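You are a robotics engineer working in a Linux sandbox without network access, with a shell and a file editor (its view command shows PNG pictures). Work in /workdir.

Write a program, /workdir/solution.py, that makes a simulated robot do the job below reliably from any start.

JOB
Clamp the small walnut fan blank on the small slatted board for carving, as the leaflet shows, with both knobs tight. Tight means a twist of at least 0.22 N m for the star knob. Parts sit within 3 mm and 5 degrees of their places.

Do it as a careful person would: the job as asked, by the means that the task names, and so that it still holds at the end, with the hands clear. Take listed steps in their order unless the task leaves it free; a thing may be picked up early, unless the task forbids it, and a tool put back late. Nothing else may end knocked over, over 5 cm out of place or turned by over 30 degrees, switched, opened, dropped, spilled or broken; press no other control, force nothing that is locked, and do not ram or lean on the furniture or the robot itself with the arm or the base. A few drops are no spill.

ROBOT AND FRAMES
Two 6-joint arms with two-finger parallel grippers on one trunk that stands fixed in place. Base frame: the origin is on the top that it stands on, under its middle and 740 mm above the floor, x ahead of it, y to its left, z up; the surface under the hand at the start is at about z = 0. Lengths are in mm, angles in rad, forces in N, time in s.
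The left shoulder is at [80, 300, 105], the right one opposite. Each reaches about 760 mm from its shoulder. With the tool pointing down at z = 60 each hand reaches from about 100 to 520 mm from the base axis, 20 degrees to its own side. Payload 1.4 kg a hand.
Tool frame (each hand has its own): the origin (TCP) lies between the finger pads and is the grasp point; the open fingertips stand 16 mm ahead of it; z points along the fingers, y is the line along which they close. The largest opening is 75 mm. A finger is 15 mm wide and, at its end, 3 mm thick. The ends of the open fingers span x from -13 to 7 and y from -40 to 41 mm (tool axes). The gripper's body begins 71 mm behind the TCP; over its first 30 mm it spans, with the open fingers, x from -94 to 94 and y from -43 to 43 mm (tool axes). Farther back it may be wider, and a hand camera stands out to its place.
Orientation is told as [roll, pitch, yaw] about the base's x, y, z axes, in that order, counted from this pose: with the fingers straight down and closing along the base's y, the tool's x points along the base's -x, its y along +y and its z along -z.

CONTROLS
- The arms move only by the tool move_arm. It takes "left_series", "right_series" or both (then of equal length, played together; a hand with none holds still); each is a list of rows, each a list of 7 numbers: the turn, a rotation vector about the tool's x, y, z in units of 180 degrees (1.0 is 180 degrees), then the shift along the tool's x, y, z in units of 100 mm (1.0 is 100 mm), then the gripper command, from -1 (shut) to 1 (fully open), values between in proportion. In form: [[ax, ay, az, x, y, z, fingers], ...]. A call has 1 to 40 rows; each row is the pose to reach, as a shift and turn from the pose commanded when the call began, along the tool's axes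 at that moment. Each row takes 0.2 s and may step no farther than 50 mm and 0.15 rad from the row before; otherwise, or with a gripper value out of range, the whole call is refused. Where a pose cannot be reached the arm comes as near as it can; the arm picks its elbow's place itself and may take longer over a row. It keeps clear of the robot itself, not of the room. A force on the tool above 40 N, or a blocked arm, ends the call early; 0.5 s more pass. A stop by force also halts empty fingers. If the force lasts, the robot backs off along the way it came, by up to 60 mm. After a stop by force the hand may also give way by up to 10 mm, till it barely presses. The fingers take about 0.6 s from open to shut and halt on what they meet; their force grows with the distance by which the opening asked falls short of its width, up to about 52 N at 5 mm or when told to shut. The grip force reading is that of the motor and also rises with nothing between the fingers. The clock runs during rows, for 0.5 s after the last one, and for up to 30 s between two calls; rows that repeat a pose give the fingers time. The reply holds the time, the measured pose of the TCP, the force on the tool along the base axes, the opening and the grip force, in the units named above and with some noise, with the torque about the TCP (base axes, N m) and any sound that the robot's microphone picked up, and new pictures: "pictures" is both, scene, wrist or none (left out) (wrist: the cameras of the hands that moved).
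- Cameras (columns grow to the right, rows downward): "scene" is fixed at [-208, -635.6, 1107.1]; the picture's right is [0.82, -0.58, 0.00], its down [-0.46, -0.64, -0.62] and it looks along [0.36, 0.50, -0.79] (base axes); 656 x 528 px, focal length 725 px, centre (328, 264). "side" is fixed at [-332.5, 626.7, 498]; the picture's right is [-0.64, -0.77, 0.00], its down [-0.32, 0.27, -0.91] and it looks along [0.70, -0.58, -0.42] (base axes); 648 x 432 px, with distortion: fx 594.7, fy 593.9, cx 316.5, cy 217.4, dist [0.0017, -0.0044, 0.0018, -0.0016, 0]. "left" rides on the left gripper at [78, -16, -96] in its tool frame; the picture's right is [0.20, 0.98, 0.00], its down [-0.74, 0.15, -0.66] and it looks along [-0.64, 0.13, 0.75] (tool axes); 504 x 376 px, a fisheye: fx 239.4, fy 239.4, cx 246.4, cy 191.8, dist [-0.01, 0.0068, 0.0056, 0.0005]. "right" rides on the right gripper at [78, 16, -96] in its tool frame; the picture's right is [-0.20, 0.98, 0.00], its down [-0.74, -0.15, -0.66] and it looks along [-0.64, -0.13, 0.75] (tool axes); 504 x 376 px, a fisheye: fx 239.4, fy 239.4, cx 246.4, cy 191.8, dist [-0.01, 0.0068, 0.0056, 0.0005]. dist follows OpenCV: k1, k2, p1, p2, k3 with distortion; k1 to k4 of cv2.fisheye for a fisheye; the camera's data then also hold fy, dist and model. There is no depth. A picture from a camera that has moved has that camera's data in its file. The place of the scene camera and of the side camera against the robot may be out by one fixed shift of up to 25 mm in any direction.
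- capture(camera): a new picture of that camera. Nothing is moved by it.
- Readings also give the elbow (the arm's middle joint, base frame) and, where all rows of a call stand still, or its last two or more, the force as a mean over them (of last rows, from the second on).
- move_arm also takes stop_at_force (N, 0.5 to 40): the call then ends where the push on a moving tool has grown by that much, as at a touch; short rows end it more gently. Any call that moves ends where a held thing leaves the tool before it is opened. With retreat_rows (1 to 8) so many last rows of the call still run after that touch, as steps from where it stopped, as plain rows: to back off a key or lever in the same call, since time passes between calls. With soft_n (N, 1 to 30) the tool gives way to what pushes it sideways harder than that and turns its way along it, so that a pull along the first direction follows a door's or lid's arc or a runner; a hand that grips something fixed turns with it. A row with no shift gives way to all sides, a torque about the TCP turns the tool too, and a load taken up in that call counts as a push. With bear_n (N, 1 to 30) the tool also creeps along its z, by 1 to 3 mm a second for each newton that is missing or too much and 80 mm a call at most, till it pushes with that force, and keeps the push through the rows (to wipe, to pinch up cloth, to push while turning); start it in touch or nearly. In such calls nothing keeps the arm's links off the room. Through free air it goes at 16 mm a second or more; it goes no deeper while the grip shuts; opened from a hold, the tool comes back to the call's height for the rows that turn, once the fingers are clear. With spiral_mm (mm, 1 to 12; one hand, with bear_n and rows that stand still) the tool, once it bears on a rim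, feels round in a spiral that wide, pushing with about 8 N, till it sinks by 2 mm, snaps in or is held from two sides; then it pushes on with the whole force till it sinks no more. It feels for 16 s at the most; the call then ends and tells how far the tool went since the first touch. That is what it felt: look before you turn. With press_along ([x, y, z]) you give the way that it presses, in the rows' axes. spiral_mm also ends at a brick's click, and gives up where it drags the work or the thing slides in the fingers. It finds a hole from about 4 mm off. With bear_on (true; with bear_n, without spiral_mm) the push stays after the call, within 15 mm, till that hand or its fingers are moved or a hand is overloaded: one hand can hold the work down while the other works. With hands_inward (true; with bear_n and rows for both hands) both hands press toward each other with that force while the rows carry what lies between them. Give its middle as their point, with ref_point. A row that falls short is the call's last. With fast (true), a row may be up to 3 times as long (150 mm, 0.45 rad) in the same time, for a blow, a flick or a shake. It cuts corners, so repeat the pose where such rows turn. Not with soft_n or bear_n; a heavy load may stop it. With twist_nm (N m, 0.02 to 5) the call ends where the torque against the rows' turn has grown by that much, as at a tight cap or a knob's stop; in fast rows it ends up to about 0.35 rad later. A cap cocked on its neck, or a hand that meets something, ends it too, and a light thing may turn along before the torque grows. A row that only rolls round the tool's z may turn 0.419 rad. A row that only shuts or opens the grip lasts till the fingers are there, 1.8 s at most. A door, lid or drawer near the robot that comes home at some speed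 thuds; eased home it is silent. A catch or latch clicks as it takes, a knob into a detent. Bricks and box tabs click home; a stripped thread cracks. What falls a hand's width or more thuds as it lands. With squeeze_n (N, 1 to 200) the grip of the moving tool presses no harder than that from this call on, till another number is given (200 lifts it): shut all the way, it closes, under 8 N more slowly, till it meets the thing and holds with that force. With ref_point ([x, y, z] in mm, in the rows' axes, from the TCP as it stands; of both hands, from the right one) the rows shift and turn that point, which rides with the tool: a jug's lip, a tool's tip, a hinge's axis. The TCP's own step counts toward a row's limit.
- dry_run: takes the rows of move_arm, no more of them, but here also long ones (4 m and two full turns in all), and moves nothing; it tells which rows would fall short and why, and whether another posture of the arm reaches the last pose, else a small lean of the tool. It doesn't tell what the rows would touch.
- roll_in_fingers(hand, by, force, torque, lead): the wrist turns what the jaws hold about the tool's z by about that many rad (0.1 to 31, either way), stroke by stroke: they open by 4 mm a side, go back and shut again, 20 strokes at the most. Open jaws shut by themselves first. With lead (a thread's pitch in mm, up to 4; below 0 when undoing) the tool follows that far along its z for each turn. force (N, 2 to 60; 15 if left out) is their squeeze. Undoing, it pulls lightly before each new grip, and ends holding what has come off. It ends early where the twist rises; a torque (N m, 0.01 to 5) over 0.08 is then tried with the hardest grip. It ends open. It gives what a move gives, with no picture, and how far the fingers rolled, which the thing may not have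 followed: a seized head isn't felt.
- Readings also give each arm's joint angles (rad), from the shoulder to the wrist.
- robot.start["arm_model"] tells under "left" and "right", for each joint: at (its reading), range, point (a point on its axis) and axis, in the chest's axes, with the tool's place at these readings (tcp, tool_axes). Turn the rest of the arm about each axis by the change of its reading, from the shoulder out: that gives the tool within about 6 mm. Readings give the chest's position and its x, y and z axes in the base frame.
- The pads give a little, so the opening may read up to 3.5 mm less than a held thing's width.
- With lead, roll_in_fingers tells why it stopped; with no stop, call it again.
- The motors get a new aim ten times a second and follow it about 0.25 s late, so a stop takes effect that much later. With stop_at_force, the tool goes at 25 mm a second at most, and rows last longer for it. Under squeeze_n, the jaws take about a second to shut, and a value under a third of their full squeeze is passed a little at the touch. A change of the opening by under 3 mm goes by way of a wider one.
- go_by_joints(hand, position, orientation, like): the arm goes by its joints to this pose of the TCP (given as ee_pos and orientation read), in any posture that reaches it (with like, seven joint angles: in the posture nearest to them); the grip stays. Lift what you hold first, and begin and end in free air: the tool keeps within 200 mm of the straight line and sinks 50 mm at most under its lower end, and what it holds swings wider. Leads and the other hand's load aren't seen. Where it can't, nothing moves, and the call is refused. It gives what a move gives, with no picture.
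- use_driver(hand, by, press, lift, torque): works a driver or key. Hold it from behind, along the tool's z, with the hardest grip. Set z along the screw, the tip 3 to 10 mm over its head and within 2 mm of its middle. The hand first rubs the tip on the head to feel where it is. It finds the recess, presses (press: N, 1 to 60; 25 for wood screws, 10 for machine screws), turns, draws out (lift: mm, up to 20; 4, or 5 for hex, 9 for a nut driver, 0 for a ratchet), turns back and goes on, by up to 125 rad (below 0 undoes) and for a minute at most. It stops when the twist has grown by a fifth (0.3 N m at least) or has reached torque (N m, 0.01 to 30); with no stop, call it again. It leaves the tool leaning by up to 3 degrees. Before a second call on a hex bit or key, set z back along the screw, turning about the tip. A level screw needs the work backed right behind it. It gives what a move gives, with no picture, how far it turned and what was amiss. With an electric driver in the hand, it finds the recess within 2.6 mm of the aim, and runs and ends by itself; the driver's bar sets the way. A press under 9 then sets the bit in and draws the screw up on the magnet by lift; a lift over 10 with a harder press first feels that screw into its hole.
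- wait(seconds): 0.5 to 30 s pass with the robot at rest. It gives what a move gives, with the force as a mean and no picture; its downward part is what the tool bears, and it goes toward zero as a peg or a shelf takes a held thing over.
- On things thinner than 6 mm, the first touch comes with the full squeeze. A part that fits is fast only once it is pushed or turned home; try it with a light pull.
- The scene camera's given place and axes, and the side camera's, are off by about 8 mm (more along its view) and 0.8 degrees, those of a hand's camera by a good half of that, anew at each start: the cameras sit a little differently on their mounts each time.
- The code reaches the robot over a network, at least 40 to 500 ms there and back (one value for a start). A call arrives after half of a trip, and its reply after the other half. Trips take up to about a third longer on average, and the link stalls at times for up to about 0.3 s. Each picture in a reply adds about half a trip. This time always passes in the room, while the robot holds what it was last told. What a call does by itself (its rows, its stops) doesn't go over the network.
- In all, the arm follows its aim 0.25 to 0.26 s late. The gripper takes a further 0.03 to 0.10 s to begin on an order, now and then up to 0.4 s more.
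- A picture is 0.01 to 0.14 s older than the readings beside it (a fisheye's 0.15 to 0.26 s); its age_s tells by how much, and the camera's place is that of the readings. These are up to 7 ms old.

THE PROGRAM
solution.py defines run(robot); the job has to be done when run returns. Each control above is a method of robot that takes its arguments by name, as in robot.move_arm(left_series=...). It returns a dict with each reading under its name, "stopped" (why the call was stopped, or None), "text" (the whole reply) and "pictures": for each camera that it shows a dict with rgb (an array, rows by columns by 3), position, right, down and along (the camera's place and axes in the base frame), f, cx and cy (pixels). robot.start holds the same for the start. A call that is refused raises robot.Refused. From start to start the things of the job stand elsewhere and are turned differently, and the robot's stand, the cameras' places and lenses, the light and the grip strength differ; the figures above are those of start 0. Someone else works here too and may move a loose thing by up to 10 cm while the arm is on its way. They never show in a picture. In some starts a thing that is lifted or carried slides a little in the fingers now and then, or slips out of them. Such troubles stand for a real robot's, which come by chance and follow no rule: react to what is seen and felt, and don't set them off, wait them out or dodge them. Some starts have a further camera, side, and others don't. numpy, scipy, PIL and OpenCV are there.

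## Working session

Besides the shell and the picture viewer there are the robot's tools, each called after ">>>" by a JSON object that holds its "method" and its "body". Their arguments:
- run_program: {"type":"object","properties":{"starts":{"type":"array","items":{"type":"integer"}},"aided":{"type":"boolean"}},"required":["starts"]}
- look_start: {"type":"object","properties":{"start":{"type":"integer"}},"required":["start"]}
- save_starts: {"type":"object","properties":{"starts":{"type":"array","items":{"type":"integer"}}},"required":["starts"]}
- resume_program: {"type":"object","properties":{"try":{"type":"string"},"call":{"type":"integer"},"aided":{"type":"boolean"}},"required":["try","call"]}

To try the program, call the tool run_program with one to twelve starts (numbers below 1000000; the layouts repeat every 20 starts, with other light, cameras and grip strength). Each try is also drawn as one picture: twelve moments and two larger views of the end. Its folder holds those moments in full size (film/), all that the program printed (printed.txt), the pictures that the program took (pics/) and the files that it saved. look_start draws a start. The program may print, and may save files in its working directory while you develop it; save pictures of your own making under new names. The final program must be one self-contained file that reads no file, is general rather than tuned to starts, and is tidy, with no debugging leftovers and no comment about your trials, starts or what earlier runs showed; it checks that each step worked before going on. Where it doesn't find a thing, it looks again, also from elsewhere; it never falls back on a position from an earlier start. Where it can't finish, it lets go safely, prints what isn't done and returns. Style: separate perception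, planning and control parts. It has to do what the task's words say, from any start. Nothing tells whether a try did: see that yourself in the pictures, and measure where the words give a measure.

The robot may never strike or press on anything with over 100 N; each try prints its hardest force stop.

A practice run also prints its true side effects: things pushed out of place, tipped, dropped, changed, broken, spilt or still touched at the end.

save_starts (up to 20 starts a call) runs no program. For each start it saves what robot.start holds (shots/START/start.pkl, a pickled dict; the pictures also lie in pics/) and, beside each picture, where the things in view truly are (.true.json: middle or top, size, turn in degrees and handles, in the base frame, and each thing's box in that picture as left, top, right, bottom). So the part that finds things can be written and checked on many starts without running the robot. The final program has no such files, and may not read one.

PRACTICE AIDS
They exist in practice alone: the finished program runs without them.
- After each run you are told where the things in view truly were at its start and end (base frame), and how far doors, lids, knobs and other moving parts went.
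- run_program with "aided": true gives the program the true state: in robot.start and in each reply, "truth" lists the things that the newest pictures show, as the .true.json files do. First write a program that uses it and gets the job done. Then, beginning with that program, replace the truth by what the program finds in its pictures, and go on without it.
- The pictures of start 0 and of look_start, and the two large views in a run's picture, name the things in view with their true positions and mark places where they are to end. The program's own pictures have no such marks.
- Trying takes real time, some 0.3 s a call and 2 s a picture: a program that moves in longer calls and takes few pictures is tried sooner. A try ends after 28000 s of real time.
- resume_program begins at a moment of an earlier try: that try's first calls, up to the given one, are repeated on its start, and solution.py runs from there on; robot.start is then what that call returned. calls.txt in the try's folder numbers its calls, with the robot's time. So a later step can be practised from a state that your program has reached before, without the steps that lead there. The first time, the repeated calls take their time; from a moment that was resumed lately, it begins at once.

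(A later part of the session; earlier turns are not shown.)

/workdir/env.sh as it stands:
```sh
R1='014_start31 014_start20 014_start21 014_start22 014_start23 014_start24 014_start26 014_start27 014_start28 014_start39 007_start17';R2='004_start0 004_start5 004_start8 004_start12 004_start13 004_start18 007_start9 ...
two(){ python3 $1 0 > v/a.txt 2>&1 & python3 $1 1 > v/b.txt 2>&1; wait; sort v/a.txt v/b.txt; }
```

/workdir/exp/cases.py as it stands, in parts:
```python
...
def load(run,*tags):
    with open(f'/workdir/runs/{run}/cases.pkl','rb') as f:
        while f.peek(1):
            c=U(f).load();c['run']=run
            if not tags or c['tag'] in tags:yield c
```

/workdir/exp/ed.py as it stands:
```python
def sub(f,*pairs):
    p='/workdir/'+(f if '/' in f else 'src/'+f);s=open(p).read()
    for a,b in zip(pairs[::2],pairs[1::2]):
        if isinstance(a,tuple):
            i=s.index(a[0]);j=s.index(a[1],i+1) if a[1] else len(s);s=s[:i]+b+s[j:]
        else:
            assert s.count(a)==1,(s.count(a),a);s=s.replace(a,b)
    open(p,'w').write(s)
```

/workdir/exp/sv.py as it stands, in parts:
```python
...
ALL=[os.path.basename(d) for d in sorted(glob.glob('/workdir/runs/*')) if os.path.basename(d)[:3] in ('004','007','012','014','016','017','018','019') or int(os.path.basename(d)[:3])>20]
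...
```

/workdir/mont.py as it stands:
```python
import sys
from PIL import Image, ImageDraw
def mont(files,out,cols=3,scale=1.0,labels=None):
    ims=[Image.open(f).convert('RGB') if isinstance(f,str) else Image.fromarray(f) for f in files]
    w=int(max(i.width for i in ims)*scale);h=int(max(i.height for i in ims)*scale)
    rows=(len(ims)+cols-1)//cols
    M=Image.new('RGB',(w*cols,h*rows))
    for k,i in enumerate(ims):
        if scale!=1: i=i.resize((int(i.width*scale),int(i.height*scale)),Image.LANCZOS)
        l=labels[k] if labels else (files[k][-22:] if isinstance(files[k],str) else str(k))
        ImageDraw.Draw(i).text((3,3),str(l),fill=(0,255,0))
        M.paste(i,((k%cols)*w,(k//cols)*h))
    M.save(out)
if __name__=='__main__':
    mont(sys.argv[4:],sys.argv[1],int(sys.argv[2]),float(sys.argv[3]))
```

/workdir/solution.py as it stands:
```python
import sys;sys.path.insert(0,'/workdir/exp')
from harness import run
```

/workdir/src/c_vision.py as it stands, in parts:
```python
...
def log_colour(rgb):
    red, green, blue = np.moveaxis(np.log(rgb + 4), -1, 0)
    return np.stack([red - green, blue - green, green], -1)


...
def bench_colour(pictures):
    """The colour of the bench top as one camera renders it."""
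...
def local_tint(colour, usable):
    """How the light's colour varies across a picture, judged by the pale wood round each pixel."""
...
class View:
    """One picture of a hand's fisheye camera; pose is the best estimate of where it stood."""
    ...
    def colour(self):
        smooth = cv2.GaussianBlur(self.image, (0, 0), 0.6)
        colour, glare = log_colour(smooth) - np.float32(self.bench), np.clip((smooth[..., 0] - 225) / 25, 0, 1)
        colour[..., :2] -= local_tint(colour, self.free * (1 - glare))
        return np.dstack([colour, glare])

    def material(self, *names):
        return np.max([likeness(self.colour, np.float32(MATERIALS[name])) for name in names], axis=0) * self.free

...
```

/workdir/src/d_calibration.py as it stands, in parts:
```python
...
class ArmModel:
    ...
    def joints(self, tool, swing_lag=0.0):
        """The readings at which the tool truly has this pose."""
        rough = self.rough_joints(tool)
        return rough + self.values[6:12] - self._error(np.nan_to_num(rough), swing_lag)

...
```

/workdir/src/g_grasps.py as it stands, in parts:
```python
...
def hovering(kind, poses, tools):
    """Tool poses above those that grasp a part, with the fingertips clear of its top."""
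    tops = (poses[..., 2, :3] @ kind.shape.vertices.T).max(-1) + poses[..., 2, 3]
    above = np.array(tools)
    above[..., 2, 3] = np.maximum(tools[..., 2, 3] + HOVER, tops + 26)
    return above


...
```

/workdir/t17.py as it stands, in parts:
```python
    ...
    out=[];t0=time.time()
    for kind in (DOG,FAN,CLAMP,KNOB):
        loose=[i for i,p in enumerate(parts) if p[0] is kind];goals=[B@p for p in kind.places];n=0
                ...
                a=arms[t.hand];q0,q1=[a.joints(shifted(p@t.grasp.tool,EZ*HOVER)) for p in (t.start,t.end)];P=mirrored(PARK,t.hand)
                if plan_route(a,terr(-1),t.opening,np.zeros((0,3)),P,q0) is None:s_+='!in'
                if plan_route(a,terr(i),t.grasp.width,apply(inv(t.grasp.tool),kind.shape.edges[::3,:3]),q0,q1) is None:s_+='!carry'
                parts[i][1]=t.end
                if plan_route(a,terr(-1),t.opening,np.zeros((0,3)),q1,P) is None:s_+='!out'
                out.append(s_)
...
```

```bash
cd /workdir && . ./env.sh; sed -e "s/^                parts\[i\]\[1\]=t.end$/                parts[i][1]=t.end\n                if kind is CLAMP:print(s_,t.grasp.tool[:3,3],t.grasp.tool[:3,2],t.grasp.width,kind.middle(t.start),kind.middle(t.end),'down',-t.end[2,:3],'\\\\n   ',q0,q1,body_room(t.hand,np.array([q0,q1]),t.opening),[body_room(t.hand,np.linspace(P,q,12),t.opening).round() for q in (q0,q1)])/; s/for kind in (DOG,FAN,CLAMP,KNOB)/for kind in (DOG,FAN,CLAMP)/" t17.py > t17b.py; (python3 t17b.py 1 0 > v/p1.txt 2>&1 & python3 t17b.py 2 3 0 > v/p2.txt 2>&1; wait); cat v/p1.txt v/p2.txt
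```

```text
clR1.1 [-14.37   0.    31.76] [ 0.34  0.   -0.94] 22 [ 202. -174.    8.] [326.9  -78.2   43.85] down [-0. -0. -1.] 
    [ 0.51 -0.11  2.17  1.09 -0.03  0.68] [ 0.38  0.04  2.    0.95 -0.33  1.94] [100.56 145.9 ] [array([ 93.,  94.,  96.,  98., 100., 102., 103., 105., 106., 108., 109., 101.]), array([ 93., 105., 122., 142., 150., 150., 150., 150., 150., 149., 148., 146.])]
clR22.7 [-1.11  5.79 28.  ] [-0.77 -0.64  0.  ] 12 [ 400. -305.   20.] [ 190.  -140.    40.7] down [-1. -0. -0.] 
    [ 0.17 -0.13  2.4   0.07  0.43  0.38] [ 0.11 -0.45  2.66  0.84 -0.7   1.67] [108.37  32.01] [array([ 93., 106., 118., 128., 138., 144., 145., 142., 136., 128., 119., 108.]), array([ 93.,  99., 109., 120., 132., 136., 122., 110.,  92.,  70.,  50.,  32.])]
clR12.2 [ 3.94  0.   27.31] [-0.98  0.    0.17] 22 [ 190.  -140.    40.7] [ 200.  -210.    40.7] down [-1. -0. -0.] 
    [ 0.8  -0.21  2.18  1.03  0.11  0.76] [ 0.72 -0.4   2.31  1.18 -0.18 -1.41] [103.41  57.11] [array([ 93.,  95.,  98., 101., 104., 107., 110., 112., 114., 116., 113., 103.]), array([93., 87., 83., 83., 85., 88., 94., 99., 98., 84., 70., 57.])]
clR4.9!in [-6.11  0.   33.79] [-0.77  0.   -0.64] 22 [ 200.  -210.    40.7] [326.9  138.2   43.85] down [-0. -0. -1.] 
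    [ 1.31  0.14  2.23  1.28  0.47 -0.69] [ 0.93  0.47  1.52  0.36 -0.5  -0.48] [42.8  99.44] [array([93., 87., 81., 76., 71., 68., 66., 65., 65., 67., 69., 43.]), array([ 93., 107., 123., 139., 150., 150., 150., 150., 150., 150., 147.,  99.])]
0 doL0.9 doL1.1 doL1.3 blL1.8 clR1.1 clR22.7!out> clR12.2!out> clR4.9!in 42s
clR0.9 [-13.69   0.    31.94] [ 0.17  0.   -0.98] 22 [ 209. -450.    8.] [ 326.9  -178.2    43.85] down [-0. -0. -1.] 
    [-0.64 -0.17  2.2   1.05 -0.15 -1.01] [ 0.12 -0.01  1.98  1.15 -0.21  1.7 ] [ 92.86 136.28] [array([93., 90., 88., 87., 87., 89., 91., 93., 96., 99., 98., 93.]), array([ 93., 100., 113., 128., 145., 150., 150., 150., 150., 149., 148., 136.])]
clR23.9 [34.  9. 28.] [-0. -1.  0.] 12 [ 457. -358.   11.] [ 200.   -210.     10.75] down [-0. -1. -0.] 
    [-0.3   0.63  1.24  1.27 -0.03  0.96] [ 0.95 -0.27  2.32  1.09 -0.05 -1.13] [150.24  64.39] [array([ 93., 100., 110., 120., 131., 143., 150., 150., 150., 150., 150., 150.]), array([93., 88., 84., 82., 82., 83., 85., 87., 90., 93., 80., 64.])]
clR18.2 [38.5   7.79 28.  ] [-0.5  -0.87  0.  ] 12 [ 200.   -210.     10.75] [ 190.  -140.    40.7] down [-1. -0. -0.] 
    [ 1.27  0.09  2.21  1.22  0.34 -0.75] [ 1.56 -0.5   2.42  1.19  1.01  1.56] [57.85 46.76] [array([93., 88., 83., 79., 76., 73., 72., 72., 72., 74., 76., 58.]), array([ 93.,  94.,  98., 102., 105., 107., 102.,  94.,  85.,  69.,  56.,  47.])]
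clR8.8!in [-6.11  0.   33.79] [-0.77  0.   -0.64] 22 [ 190.  -140.    40.7] [326.9   38.2   43.85] down [-0. -0. -1.] 
    [ 0.02 -0.48  2.7   0.92 -0.74  1.61] [ 0.76  0.21  1.86  0.38 -0.64 -0.58] [ 13.18 149.89] [array([ 93.,  97., 105., 115., 125., 122., 106.,  91.,  75.,  52.,  32.,  13.]), array([ 93., 104., 115., 127., 140., 150., 150., 150., 150., 150., 150., 150.])]
3 doR0.9 doL1.2 doL2.1 blL4.1 clR0.9 clR23.9> clR18.2> clR8.8!in 57s
clR1.1 [-14.37   0.    31.76] [ 0.34  0.   -0.94] 22 [ 202. -174.    8.] [326.9  -78.2   43.85] down [-0. -0. -1.] 
    [ 0.5  -0.09  2.17  1.09 -0.04  0.69] [ 0.37  0.06  1.99  0.95 -0.34  1.94] [101.39 146.17] [array([ 93.,  94.,  96.,  98., 100., 102., 104., 106., 107., 109., 110., 101.]), array([ 93., 105., 122., 143., 150., 150., 150., 150., 150., 149., 148., 146.])]
clR22.5 [-28.     9.    16.85] [ 0. -1.  0.] 34 [ 400. -305.   20.] [ 200.   -210.     10.75] down [-0. -1. -0.] 
    [-0.09  0.58  1.33  1.23 -0.01  0.31] [ 0.13 -0.3   2.36  1.09 -0.01  1.16] [150.24  49.76] [array([ 93.,  98., 103., 108., 113., 119., 124., 130., 135., 141., 147., 150.]), array([ 93.,  95.,  98., 103., 108., 113., 119., 109.,  94.,  78.,  63.,  50.])]
clR16.4 [38.5   7.79 28.  ] [-0.5  -0.87  0.  ] 12 [ 200.   -210.     10.75] [ 190.  -140.    40.7] down [-1. -0. -0.] 
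    [ 1.26  0.11  2.2   1.19  0.36 -0.79] [ 1.55 -0.47  2.41  1.17  1.03  1.52] [62.23 46.4 ] [array([93., 88., 84., 80., 78., 76., 76., 76., 78., 80., 83., 62.]), array([ 93.,  95.,  98., 102., 105., 107., 102.,  94.,  85.,  69.,  56.,  46.])]
clR7.0!in [-6.11  0.   33.79] [-0.77  0.   -0.64] 22 [ 190.  -140.    40.7] [326.9  138.2   43.85] down [-0. -0. -1.] 
    [ 0.02 -0.46  2.69  0.9  -0.72  1.58] [ 0.91  0.49  1.51  0.36 -0.51 -0.47] [ 18.41 103.21] [array([ 93.,  98., 105., 114., 125., 124., 108.,  93.,  81.,  58.,  38.,  18.]), array([ 93., 107., 123., 139., 150., 150., 150., 150., 150., 150., 150., 103.])]
0 doL0.9 doL1.1 doL1.2 blL1.8 clR1.1 clR22.5> clR16.4> clR7.0!in 46s
```

```bash
cd /workdir && . ./env.sh; PYTHONPATH=exp python3 - <<'E'
from ed import sub
sub('t17.py',"np.zeros((0,3)),P,q0)","np.zeros((0,3)),P,a.joints(hovering(kind,t.start,t.start@t.grasp.tool)))","np.zeros((0,3)),q1,P)","np.zeros((0,3)),a.joints(hovering(kind,t.end,t.end@t.grasp.tool)),P)")
E
(python3 t17.py 3 0 3 0 3 0 3 12 > v/p1.txt 2>&1 & python3 t17.py 4 3 0 3 0 3 0 5 > v/p2.txt 2>&1; wait); cat v/p1.txt v/p2.txt
```

```text
0 doL0.9 doL1.1 doL1.2 blL1.9 clR1.2 clR20.8> clR14.8> clR5.0!in knR0.5(r240) knR3.3(l240) 41s
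3 doR0.9 doL1.0 doL1.8 blL3.8 clR0.9 clR20.8> clR15.2> clR6.0!in knR0.4(r240) knR2.4(l240) 47s
0 doL0.9 doL1.0 doL1.2 blL1.8 clR1.1 clR22.0> clR15.9> clR6.5!in knR0.5(r240) knR3.3(l240) 43s
3 doR0.9 doL1.1 doL1.9 blL3.7 clR0.9 clR22.7> clR17.0> clR7.4!in knR0.5(r240) knR4.3(l180) 48s
0 doL0.9 doL1.1 doL1.2 blL1.8 clR1.1 clR32.8> clL21.2> clL13.6> clL1.0 knR0.8(r240) knR3.6(l240) 41s
3 doR0.9 doL1.0 doL1.6 blL7.1> blR1.9 clR1.0 clR27.4> clR21.8> clR12.7!out> clR5.1!in knR0.5(r240) knR4.8(l240) 47s
12 doL0.9 doL1.0 doL21.5> doR3.7 blL1.7 clL1.1 clR5.8> clL1.3 knL2.3(l180) knR4.1(l240) 33s
3 doR0.9 doL1.0 doL1.5 blL3.6 clR0.9 clR24.5> clR18.9> clR8.3!in knR0.5(r240) knR4.4(l240) 52s
0 doL0.9 doL1.0 doL1.0 blL1.8 clR1.2 clR22.0> clL15.7> clL4.8 knR0.6(r240) knR3.3(l240) 34s
3 doR0.9 doL1.0 doL1.8 blL7.1> blR1.8 clR0.9 clR22.4> clR16.7> clR7.1!in knR0.4(r240) knR3.2(l180) 48s
0 doL0.9 doL1.0 doL1.1 blL1.8 clR1.2 clR24.6> clR13.1> clR5.5!in knR0.6(r240) knR3.3(l240) 32s
3 doR0.9 doL1.0 doL1.6 blL3.9 clR0.9 clR21.8> clR16.2> clR6.9!in knR0.5(r240) knR2.8(l240) 45s
0 doL0.9 doL1.0 doL1.1 blL1.8 clR1.2 clR25.2> clR13.7> clR6.0!in knR0.6(r240) knR3.4(l240) 40s
5 doL0.9 doR0.9 doL15.2> doL7.4> doL1.0 blL1.8 clR1.4 clR6.0> clL0.7 knR0.5(r240) knR16.4> knL7.4> knL0.5(l240) 74sTraceback (most recent call last):
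  File "<stdin>", line 2, in <module>
  File "/workdir/exp/ed.py", line 2, in sub
    p='/workdir/'+(f if '/' in f else 'src/'+f);s=open(p).read()
                                                  ~~~~^^^
FileNotFoundError: [Errno 2] No such file or directory: '/workdir/src/t17.py'
```

>>> {"method": "save_starts", "body": {"starts": [320,321,322,323,324,325,326,327,328,329,330,331,332,333,334,335,336,337,338,339]}}

```text
shots/320: start.pkl, pics/000_scene.true.json, pics/000_right.true.json, pics/000_left.true.json, pics/000_side.true.json
shots/321: start.pkl, pics/000_scene.true.json, pics/000_right.true.json, pics/000_left.true.json, pics/000_side.true.json
shots/322: start.pkl, pics/000_scene.true.json, pics/000_right.true.json, pics/000_left.true.json, pics/000_side.true.json
shots/323: start.pkl, pics/000_scene.true.json, pics/000_right.true.json, pics/000_left.true.json, pics/000_side.true.json
shots/324: start.pkl, pics/000_scene.true.json, pics/000_right.true.json, pics/000_left.true.json, pics/000_side.true.json
shots/325: start.pkl, pics/000_scene.true.json, pics/000_right.true.json, pics/000_left.true.json, pics/000_side.true.json
shots/326: start.pkl, pics/000_scene.true.json, pics/000_right.true.json, pics/000_left.true.json, pics/000_side.true.json
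shots/327: start.pkl, pics/000_scene.true.json, pics/000_right.true.json, pics/000_left.true.json, pics/000_side.true.json
shots/328: start.pkl, pics/000_scene.true.json, pics/000_right.true.json, pics/000_left.true.json, pics/000_side.true.json
shots/329: start.pkl, pics/000_scene.true.json, pics/000_right.true.json, pics/000_left.true.json, pics/000_side.true.json
shots/330: start.pkl, pics/000_scene.true.json, pics/000_right.true.json, pics/000_left.true.json, pics/000_side.true.json
shots/331: start.pkl, pics/000_scene.true.json, pics/000_right.true.json, pics/000_left.true.json, pics/000_side.true.json
shots/332: start.pkl, pics/000_scene.true.json, pics/000_right.true.json, pics/000_left.true.json, pics/000_side.true.json
shots/333: start.pkl, pics/000_scene.true.json, pics/000_right.true.json, pics/000_left.true.json, pics/000_side.true.json
shots/334: start.pkl, pics/000_scene.true.json, pics/000_right.true.json, pics/000_left.true.json, pics/000_side.true.json
shots/335: start.pkl, pics/000_scene.true.json, pics/000_right.true.json, pics/000_left.true.json, pics/000_side.true.json
shots/336: start.pkl, pics/000_scene.true.json, pics/000_right.true.json, pics/000_left.true.json, pics/000_side.true.json
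shots/337: start.pkl, pics/000_scene.true.json, pics/000_right.true.json, pics/000_left.true.json, pics/000_side.true.json
shots/338: start.pkl, pics/000_scene.true.json, pics/000_right.true.json, pics/000_left.true.json, pics/000_side.true.json
shots/339: start.pkl, pics/000_scene.true.json, pics/000_right.true.json, pics/000_left.true.json, pics/000_side.true.json
```

>>> {"method": "save_starts", "body": {"starts": [340,341,342,343,344,345,346,347,348,349,350,351,352,353,354,355,356,357,358,359]}}

```text
shots/340: start.pkl, pics/000_scene.true.json, pics/000_right.true.json, pics/000_left.true.json, pics/000_side.true.json
shots/341: start.pkl, pics/000_scene.true.json, pics/000_right.true.json, pics/000_left.true.json, pics/000_side.true.json
shots/342: start.pkl, pics/000_scene.true.json, pics/000_right.true.json, pics/000_left.true.json, pics/000_side.true.json
shots/343: start.pkl, pics/000_scene.true.json, pics/000_right.true.json, pics/000_left.true.json, pics/000_side.true.json
shots/344: start.pkl, pics/000_scene.true.json, pics/000_right.true.json, pics/000_left.true.json, pics/000_side.true.json
shots/345: start.pkl, pics/000_scene.true.json, pics/000_right.true.json, pics/000_left.true.json, pics/000_side.true.json
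shots/346: start.pkl, pics/000_scene.true.json, pics/000_right.true.json, pics/000_left.true.json, pics/000_side.true.json
shots/347: start.pkl, pics/000_scene.true.json, pics/000_right.true.json, pics/000_left.true.json, pics/000_side.true.json
shots/348: start.pkl, pics/000_scene.true.json, pics/000_right.true.json, pics/000_left.true.json, pics/000_side.true.json
shots/349: start.pkl, pics/000_scene.true.json, pics/000_right.true.json, pics/000_left.true.json, pics/000_side.true.json
shots/350: start.pkl, pics/000_scene.true.json, pics/000_right.true.json, pics/000_left.true.json, pics/000_side.true.json
shots/351: start.pkl, pics/000_scene.true.json, pics/000_right.true.json, pics/000_left.true.json, pics/000_side.true.json
shots/352: start.pkl, pics/000_scene.true.json, pics/000_right.true.json, pics/000_left.true.json, pics/000_side.true.json
shots/353: start.pkl, pics/000_scene.true.json, pics/000_right.true.json, pics/000_left.true.json, pics/000_side.true.json
shots/354: start.pkl, pics/000_scene.true.json, pics/000_right.true.json, pics/000_left.true.json, pics/000_side.true.json
shots/355: start.pkl, pics/000_scene.true.json, pics/000_right.true.json, pics/000_left.true.json, pics/000_side.true.json
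shots/356: start.pkl, pics/000_scene.true.json, pics/000_right.true.json, pics/000_left.true.json, pics/000_side.true.json
shots/357: start.pkl, pics/000_scene.true.json, pics/000_right.true.json, pics/000_left.true.json, pics/000_side.true.json
shots/358: start.pkl, pics/000_scene.true.json, pics/000_right.true.json, pics/000_left.true.json, pics/000_side.true.json
shots/359: start.pkl, pics/000_scene.true.json, pics/000_right.true.json, pics/000_left.true.json, pics/000_side.true.json
```

>>> {"method": "save_starts", "body": {"starts": [360,361,362,363,364,365,366,367,368,369,370,371,372,373,374,375,376,377,378,379]}}

```text
shots/360: start.pkl, pics/000_scene.true.json, pics/000_right.true.json, pics/000_left.true.json, pics/000_side.true.json
shots/361: start.pkl, pics/000_scene.true.json, pics/000_right.true.json, pics/000_left.true.json, pics/000_side.true.json
shots/362: start.pkl, pics/000_scene.true.json, pics/000_right.true.json, pics/000_left.true.json, pics/000_side.true.json
shots/363: start.pkl, pics/000_scene.true.json, pics/000_right.true.json, pics/000_left.true.json, pics/000_side.true.json
shots/364: start.pkl, pics/000_scene.true.json, pics/000_right.true.json, pics/000_left.true.json, pics/000_side.true.json
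shots/365: start.pkl, pics/000_scene.true.json, pics/000_right.true.json, pics/000_left.true.json, pics/000_side.true.json
shots/366: start.pkl, pics/000_scene.true.json, pics/000_right.true.json, pics/000_left.true.json, pics/000_side.true.json
shots/367: start.pkl, pics/000_scene.true.json, pics/000_right.true.json, pics/000_left.true.json, pics/000_side.true.json
shots/368: start.pkl, pics/000_scene.true.json, pics/000_right.true.json, pics/000_left.true.json, pics/000_side.true.json
shots/369: start.pkl, pics/000_scene.true.json, pics/000_right.true.json, pics/000_left.true.json, pics/000_side.true.json
shots/370: start.pkl, pics/000_scene.true.json, pics/000_right.true.json, pics/000_left.true.json, pics/000_side.true.json
shots/371: start.pkl, pics/000_scene.true.json, pics/000_right.true.json, pics/000_left.true.json, pics/000_side.true.json
shots/372: start.pkl, pics/000_scene.true.json, pics/000_right.true.json, pics/000_left.true.json, pics/000_side.true.json
shots/373: start.pkl, pics/000_scene.true.json, pics/000_right.true.json, pics/000_left.true.json, pics/000_side.true.json
shots/374: start.pkl, pics/000_scene.true.json, pics/000_right.true.json, pics/000_left.true.json, pics/000_side.true.json
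shots/375: start.pkl, pics/000_scene.true.json, pics/000_right.true.json, pics/000_left.true.json, pics/000_side.true.json
shots/376: start.pkl, pics/000_scene.true.json, pics/000_right.true.json, pics/000_left.true.json, pics/000_side.true.json
shots/377: start.pkl, pics/000_scene.true.json, pics/000_right.true.json, pics/000_left.true.json, pics/000_side.true.json
shots/378: start.pkl, pics/000_scene.true.json, pics/000_right.true.json, pics/000_left.true.json, pics/000_side.true.json
shots/379: start.pkl, pics/000_scene.true.json, pics/000_right.true.json, pics/000_left.true.json, pics/000_side.true.json
```

>>> {"method": "save_starts", "body": {"starts": [380,381,382,383,384,385,386,387,388,389,390,391,392,393,394,395,396,397,398,399]}}

```text
shots/380: start.pkl, pics/000_scene.true.json, pics/000_right.true.json, pics/000_left.true.json, pics/000_side.true.json
shots/381: start.pkl, pics/000_scene.true.json, pics/000_right.true.json, pics/000_left.true.json, pics/000_side.true.json
shots/382: start.pkl, pics/000_scene.true.json, pics/000_right.true.json, pics/000_left.true.json, pics/000_side.true.json
shots/383: start.pkl, pics/000_scene.true.json, pics/000_right.true.json, pics/000_left.true.json, pics/000_side.true.json
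shots/384: start.pkl, pics/000_scene.true.json, pics/000_right.true.json, pics/000_left.true.json, pics/000_side.true.json
shots/385: start.pkl, pics/000_scene.true.json, pics/000_right.true.json, pics/000_left.true.json, pics/000_side.true.json
shots/386: start.pkl, pics/000_scene.true.json, pics/000_right.true.json, pics/000_left.true.json, pics/000_side.true.json
shots/387: start.pkl, pics/000_scene.true.json, pics/000_right.true.json, pics/000_left.true.json, pics/000_side.true.json
shots/388: start.pkl, pics/000_scene.true.json, pics/000_right.true.json, pics/000_left.true.json, pics/000_side.true.json
shots/389: start.pkl, pics/000_scene.true.json, pics/000_right.true.json, pics/000_left.true.json, pics/000_side.true.json
shots/390: start.pkl, pics/000_scene.true.json, pics/000_right.true.json, pics/000_left.true.json, pics/000_side.true.json
shots/391: start.pkl, pics/000_scene.true.json, pics/000_right.true.json, pics/000_left.true.json, pics/000_side.true.json
shots/392: start.pkl, pics/000_scene.true.json, pics/000_right.true.json, pics/000_left.true.json, pics/000_side.true.json
shots/393: start.pkl, pics/000_scene.true.json, pics/000_right.true.json, pics/000_left.true.json, pics/000_side.true.json
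shots/394: start.pkl, pics/000_scene.true.json, pics/000_right.true.json, pics/000_left.true.json, pics/000_side.true.json
shots/395: start.pkl, pics/000_scene.true.json, pics/000_right.true.json, pics/000_left.true.json, pics/000_side.true.json
shots/396: start.pkl, pics/000_scene.true.json, pics/000_right.true.json, pics/000_left.true.json, pics/000_side.true.json
shots/397: start.pkl, pics/000_scene.true.json, pics/000_right.true.json, pics/000_left.true.json, pics/000_side.true.json
shots/398: start.pkl, pics/000_scene.true.json, pics/000_right.true.json, pics/000_left.true.json, pics/000_side.true.json
shots/399: start.pkl, pics/000_scene.true.json, pics/000_right.true.json, pics/000_left.true.json, pics/000_side.true.json
```

>>> {"method": "save_starts", "body": {"starts": [400,401,402,403,404,405,406,407,408,409,410,411,412,413,414,415,416,417,418,419]}}

```text
shots/400: start.pkl, pics/000_scene.true.json, pics/000_right.true.json, pics/000_left.true.json, pics/000_side.true.json
shots/401: start.pkl, pics/000_scene.true.json, pics/000_right.true.json, pics/000_left.true.json, pics/000_side.true.json
shots/402: start.pkl, pics/000_scene.true.json, pics/000_right.true.json, pics/000_left.true.json, pics/000_side.true.json
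shots/403: start.pkl, pics/000_scene.true.json, pics/000_right.true.json, pics/000_left.true.json, pics/000_side.true.json
shots/404: start.pkl, pics/000_scene.true.json, pics/000_right.true.json, pics/000_left.true.json, pics/000_side.true.json
shots/405: start.pkl, pics/000_scene.true.json, pics/000_right.true.json, pics/000_left.true.json, pics/000_side.true.json
shots/406: start.pkl, pics/000_scene.true.json, pics/000_right.true.json, pics/000_left.true.json, pics/000_side.true.json
shots/407: start.pkl, pics/000_scene.true.json, pics/000_right.true.json, pics/000_left.true.json, pics/000_side.true.json
shots/408: start.pkl, pics/000_scene.true.json, pics/000_right.true.json, pics/000_left.true.json, pics/000_side.true.json
shots/409: start.pkl, pics/000_scene.true.json, pics/000_right.true.json, pics/000_left.true.json, pics/000_side.true.json
shots/410: start.pkl, pics/000_scene.true.json, pics/000_right.true.json, pics/000_left.true.json, pics/000_side.true.json
shots/411: start.pkl, pics/000_scene.true.json, pics/000_right.true.json, pics/000_left.true.json, pics/000_side.true.json
shots/412: start.pkl, pics/000_scene.true.json, pics/000_right.true.json, pics/000_left.true.json, pics/000_side.true.json
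shots/413: start.pkl, pics/000_scene.true.json, pics/000_right.true.json, pics/000_left.true.json, pics/000_side.true.json
shots/414: start.pkl, pics/000_scene.true.json, pics/000_right.true.json, pics/000_left.true.json, pics/000_side.true.json
shots/415: start.pkl, pics/000_scene.true.json, pics/000_right.true.json, pics/000_left.true.json, pics/000_side.true.json
shots/416: start.pkl, pics/000_scene.true.json, pics/000_right.true.json, pics/000_left.true.json, pics/000_side.true.json
shots/417: start.pkl, pics/000_scene.true.json, pics/000_right.true.json, pics/000_left.true.json, pics/000_side.true.json
shots/418: start.pkl, pics/000_scene.true.json, pics/000_right.true.json, pics/000_left.true.json, pics/000_side.true.json
shots/419: start.pkl, pics/000_scene.true.json, pics/000_right.true.json, pics/000_left.true.json, pics/000_side.true.json
```

```bash
cd /workdir && . ./env.sh; PYTHONPATH=exp python3 - <<'E'
from ed import sub
sub('./t17.py',"np.zeros((0,3)),P,q0)","np.zeros((0,3)),P,a.joints(hovering(kind,t.start,t.start@t.grasp.tool)))","np.zeros((0,3)),q1,P)","np.zeros((0,3)),a.joints(hovering(kind,t.end,t.end@t.grasp.tool)),P)")
E
cat > t57.py <<'E'
"lighting stats of start pictures"
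import sys;sys.path[:0]=['exp']
from sv import *
rows={}
for d in glob.glob('shots/*')+['runs/'+r for r in ALL if r>'016']:
    s=int(re.findall(r'\d+',d)[-1]);o=[]
    for h in HANDS:
        p=json.load(open(f'{d}/pics/000_{h}.json'));p['rgb']=np.array(Image.open(f'{d}/pics/000_{h}.png').convert('RGB'))
        b=bench_colour([p]);v=View(h,p,np.zeros(6),0,75.,b);c=log_colour(v.image)-b;wood=v.material('wood')>.5
        g=p['rgb'][...,1].astype(np.float32);noise=np.median(abs(g-cv2.medianBlur(p['rgb'][...,1],3))[wood]+0) ;noise=np.mean(abs(g-cv2.blur(g,(3,3)))[wood].clip(0,8))/np.exp(b[2])*100
        t=local_tint(c.astype(np.float32),v.free*(1-v.colour[...,3]))[wood];w=t[:,0]-t[:,1]
        e1,e2=(np.hypot(cv2.Sobel(x,-1,1,0),cv2.Sobel(x,-1,0,1))[v.free>0] for x in (g,cv2.GaussianBlur(g,(0,0),1.5)))
        o.append([*b,v.colour[...,3][v.free>0].mean(),noise,np.ptp(np.percentile(w,[3,97])),np.ptp(np.percentile(c[...,2][wood],[5,95])),np.percentile(e1,99.5)/np.percentile(e2,99.5)])
    rows[s]=np.array(o)
N=np.array(list(rows));X=np.array(list(rows.values()))
for k,n in enumerate('RG BG bright glare noise tintspread brightspread sharp'.split()):
    lo,hi=X[:,:,k].min(1),X[:,:,k].max(1)
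    print(n,'med %.2f'%np.median(X[:,:,k]),'LOW',*['%d:%.2f'%(N[i],lo[i]) for i in np.argsort(lo)[:5]],'HIGH',*['%d:%.2f'%(N[i],hi[i]) for i in np.argsort(-hi)[:7]])
print(rows[111])
E
(python3 t17.py 3 0 3 0 3 0 3 > v/p1.txt 2>&1 & python3 t57.py; wait); cat v/p1.txt
```

```text
RG med 0.17 LOW 72:0.06 2:0.06 19:0.06 312:0.06 111:0.08 HIGH 342:0.28 394:0.26 105:0.26 47:0.25 322:0.25 361:0.25 362:0.24
BG med -0.29 LOW 342:-0.39 113:-0.38 362:-0.38 47:-0.37 352:-0.36 HIGH 416:-0.18 356:-0.18 17:-0.19 411:-0.19 349:-0.20 312:-0.21 311:-0.21
bright med 4.97 LOW 386:4.56 323:4.58 303:4.64 103:4.65 0:4.68 HIGH 19:5.33 362:5.31 328:5.31 9:5.30 54:5.28 373:5.28 100:5.26
glare med 0.00 LOW 3:0.00 417:0.00 308:0.00 396:0.00 405:0.00 HIGH 362:0.30 100:0.26 328:0.20 373:0.18 353:0.18 54:0.17 51:0.17
noise med 1.07 LOW 382:0.48 350:0.49 342:0.51 302:0.53 362:0.55 HIGH 311:2.04 371:1.81 401:1.77 351:1.75 361:1.75 383:1.70 310:1.70
tintspread med 0.15 LOW 399:0.03 330:0.04 10:0.04 304:0.04 319:0.05 HIGH 312:0.32 372:0.32 342:0.32 303:0.31 332:0.30 352:0.30 112:0.30
brightspread med 0.76 LOW 367:0.36 327:0.36 107:0.36 47:0.37 347:0.41 HIGH 341:1.36 352:1.34 389:1.30 394:1.24 384:1.20 392:1.20 363:1.17
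sharp med 1.75 LOW 72:1.39 5:1.39 14:1.42 102:1.42 41:1.43 HIGH 338:2.39 318:2.32 55:2.21 301:2.21 306:2.18 401:2.17 402:2.17
[[ 0.08 -0.24  5.12  0.    1.3   0.1   0.81  1.66]
 [ 0.08 -0.24  4.82  0.    1.54  0.18  0.64  1.95]]
0 doL0.9 doL1.1 doL1.2 blL1.9 clR1.2 clR20.8> clR14.8> clR5.0 knR0.5(r240) knR3.3(l240) 47s
3 doR0.9 doL1.0 doL1.8 blL3.8 clR0.9 clR20.8> clR15.2> clR6.0 knR0.4(r240) knR2.4(l240) 57s
0 doL0.9 doL1.0 doL1.2 blL1.8 clR1.1 clR22.0> clR15.9> clR6.5 knR0.5(r240) knR3.3(l240) 51s
3 doR0.9 doL1.1 doL1.9 blL3.7 clR0.9 clR22.7> clR17.0> clR7.4 knR0.5(r240) knR4.3(l180) 47s
0 doL0.9 doL1.1 doL1.2 blL1.8 clR1.1 clR32.8> clL21.2> clL13.6> clL1.0 knR0.8(r240) knR3.6(l240) 47s
3 doR0.9 doL1.0 doL1.6 blL7.1> blR1.9 clR1.0 clR27.4> clR21.8> clR12.7> clR5.1 knR0.5(r240) knR4.8(l240) 49s
```

```bash
cd /workdir && . ./env.sh; python3 - <<'E'
from mont import mont
S=[342,362,328,386,323,303,311,312,372,352,341,389,394,416,356,371,401,332,373,384]
mont([f'shots/{s}/pics/000_{h}.png' for s in S for h in('left','right')],'v/m.png',8,.48,[s for s in S for h in 'lr'])
E
```

```text
(no output)
```

View /workdir/v/m.png

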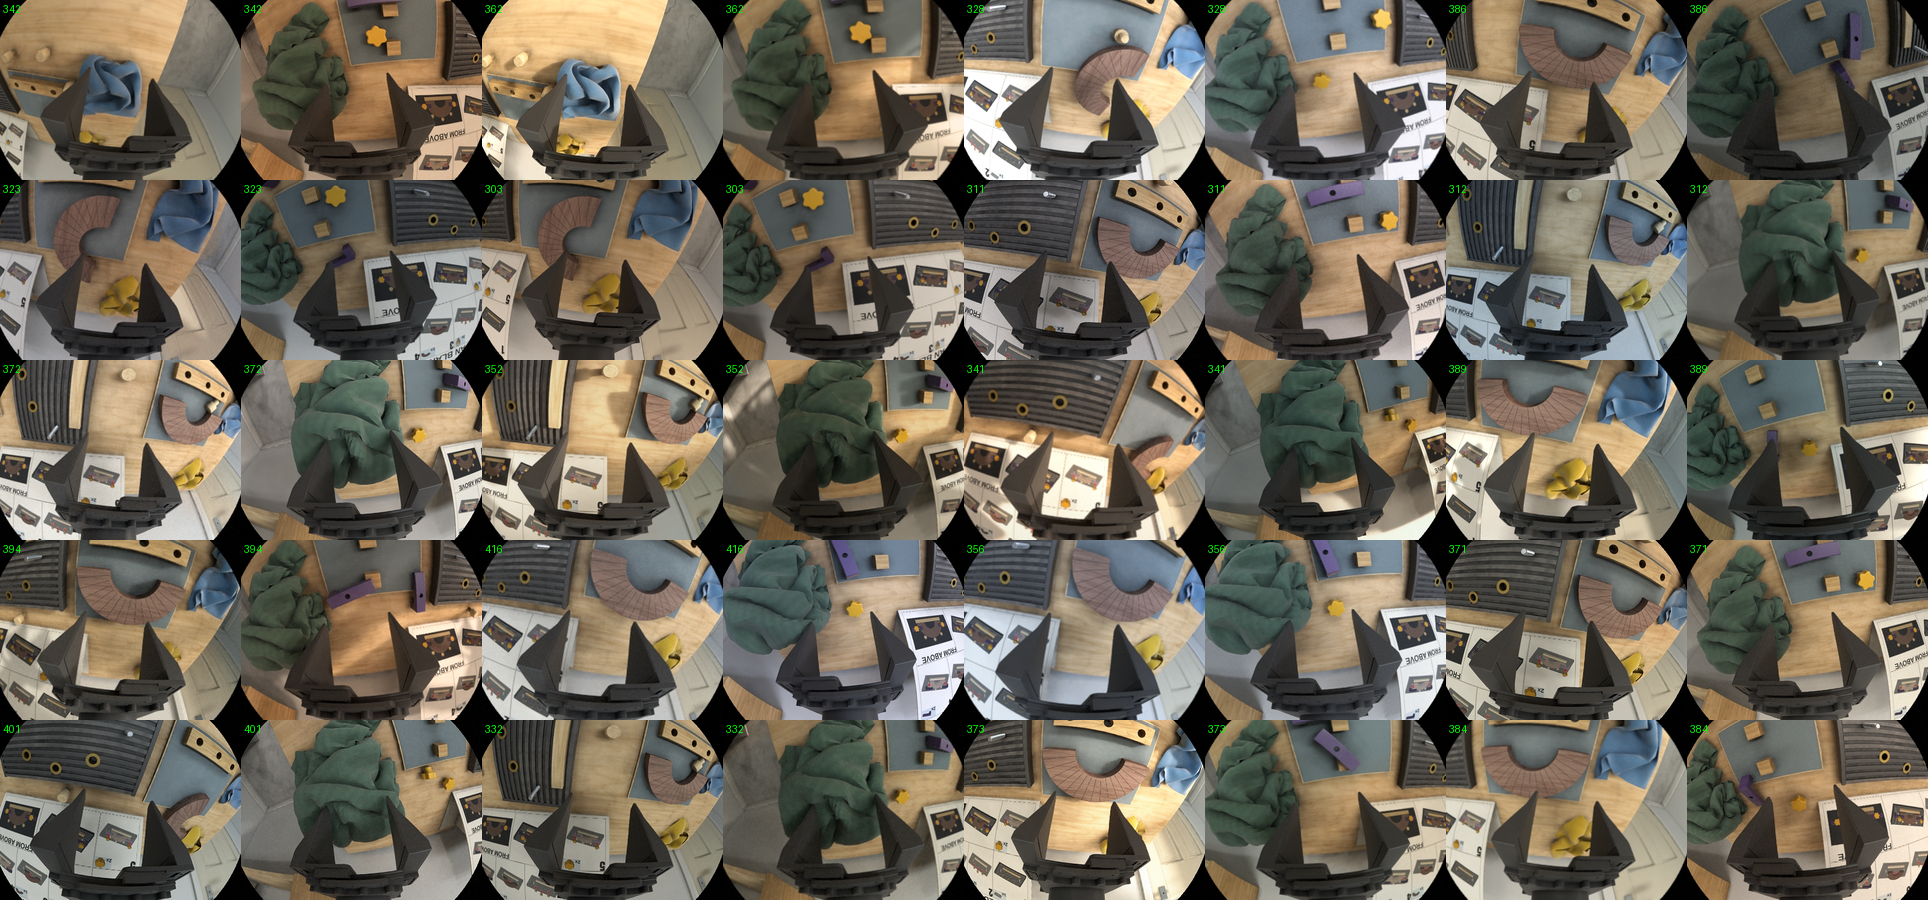

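```bash
cd /workdir && . ./env.sh; python3 build.py dev; rm -rf exp/src022; cp -r src exp/src022; python3 -c "import solution"
```

```text
built ok
```

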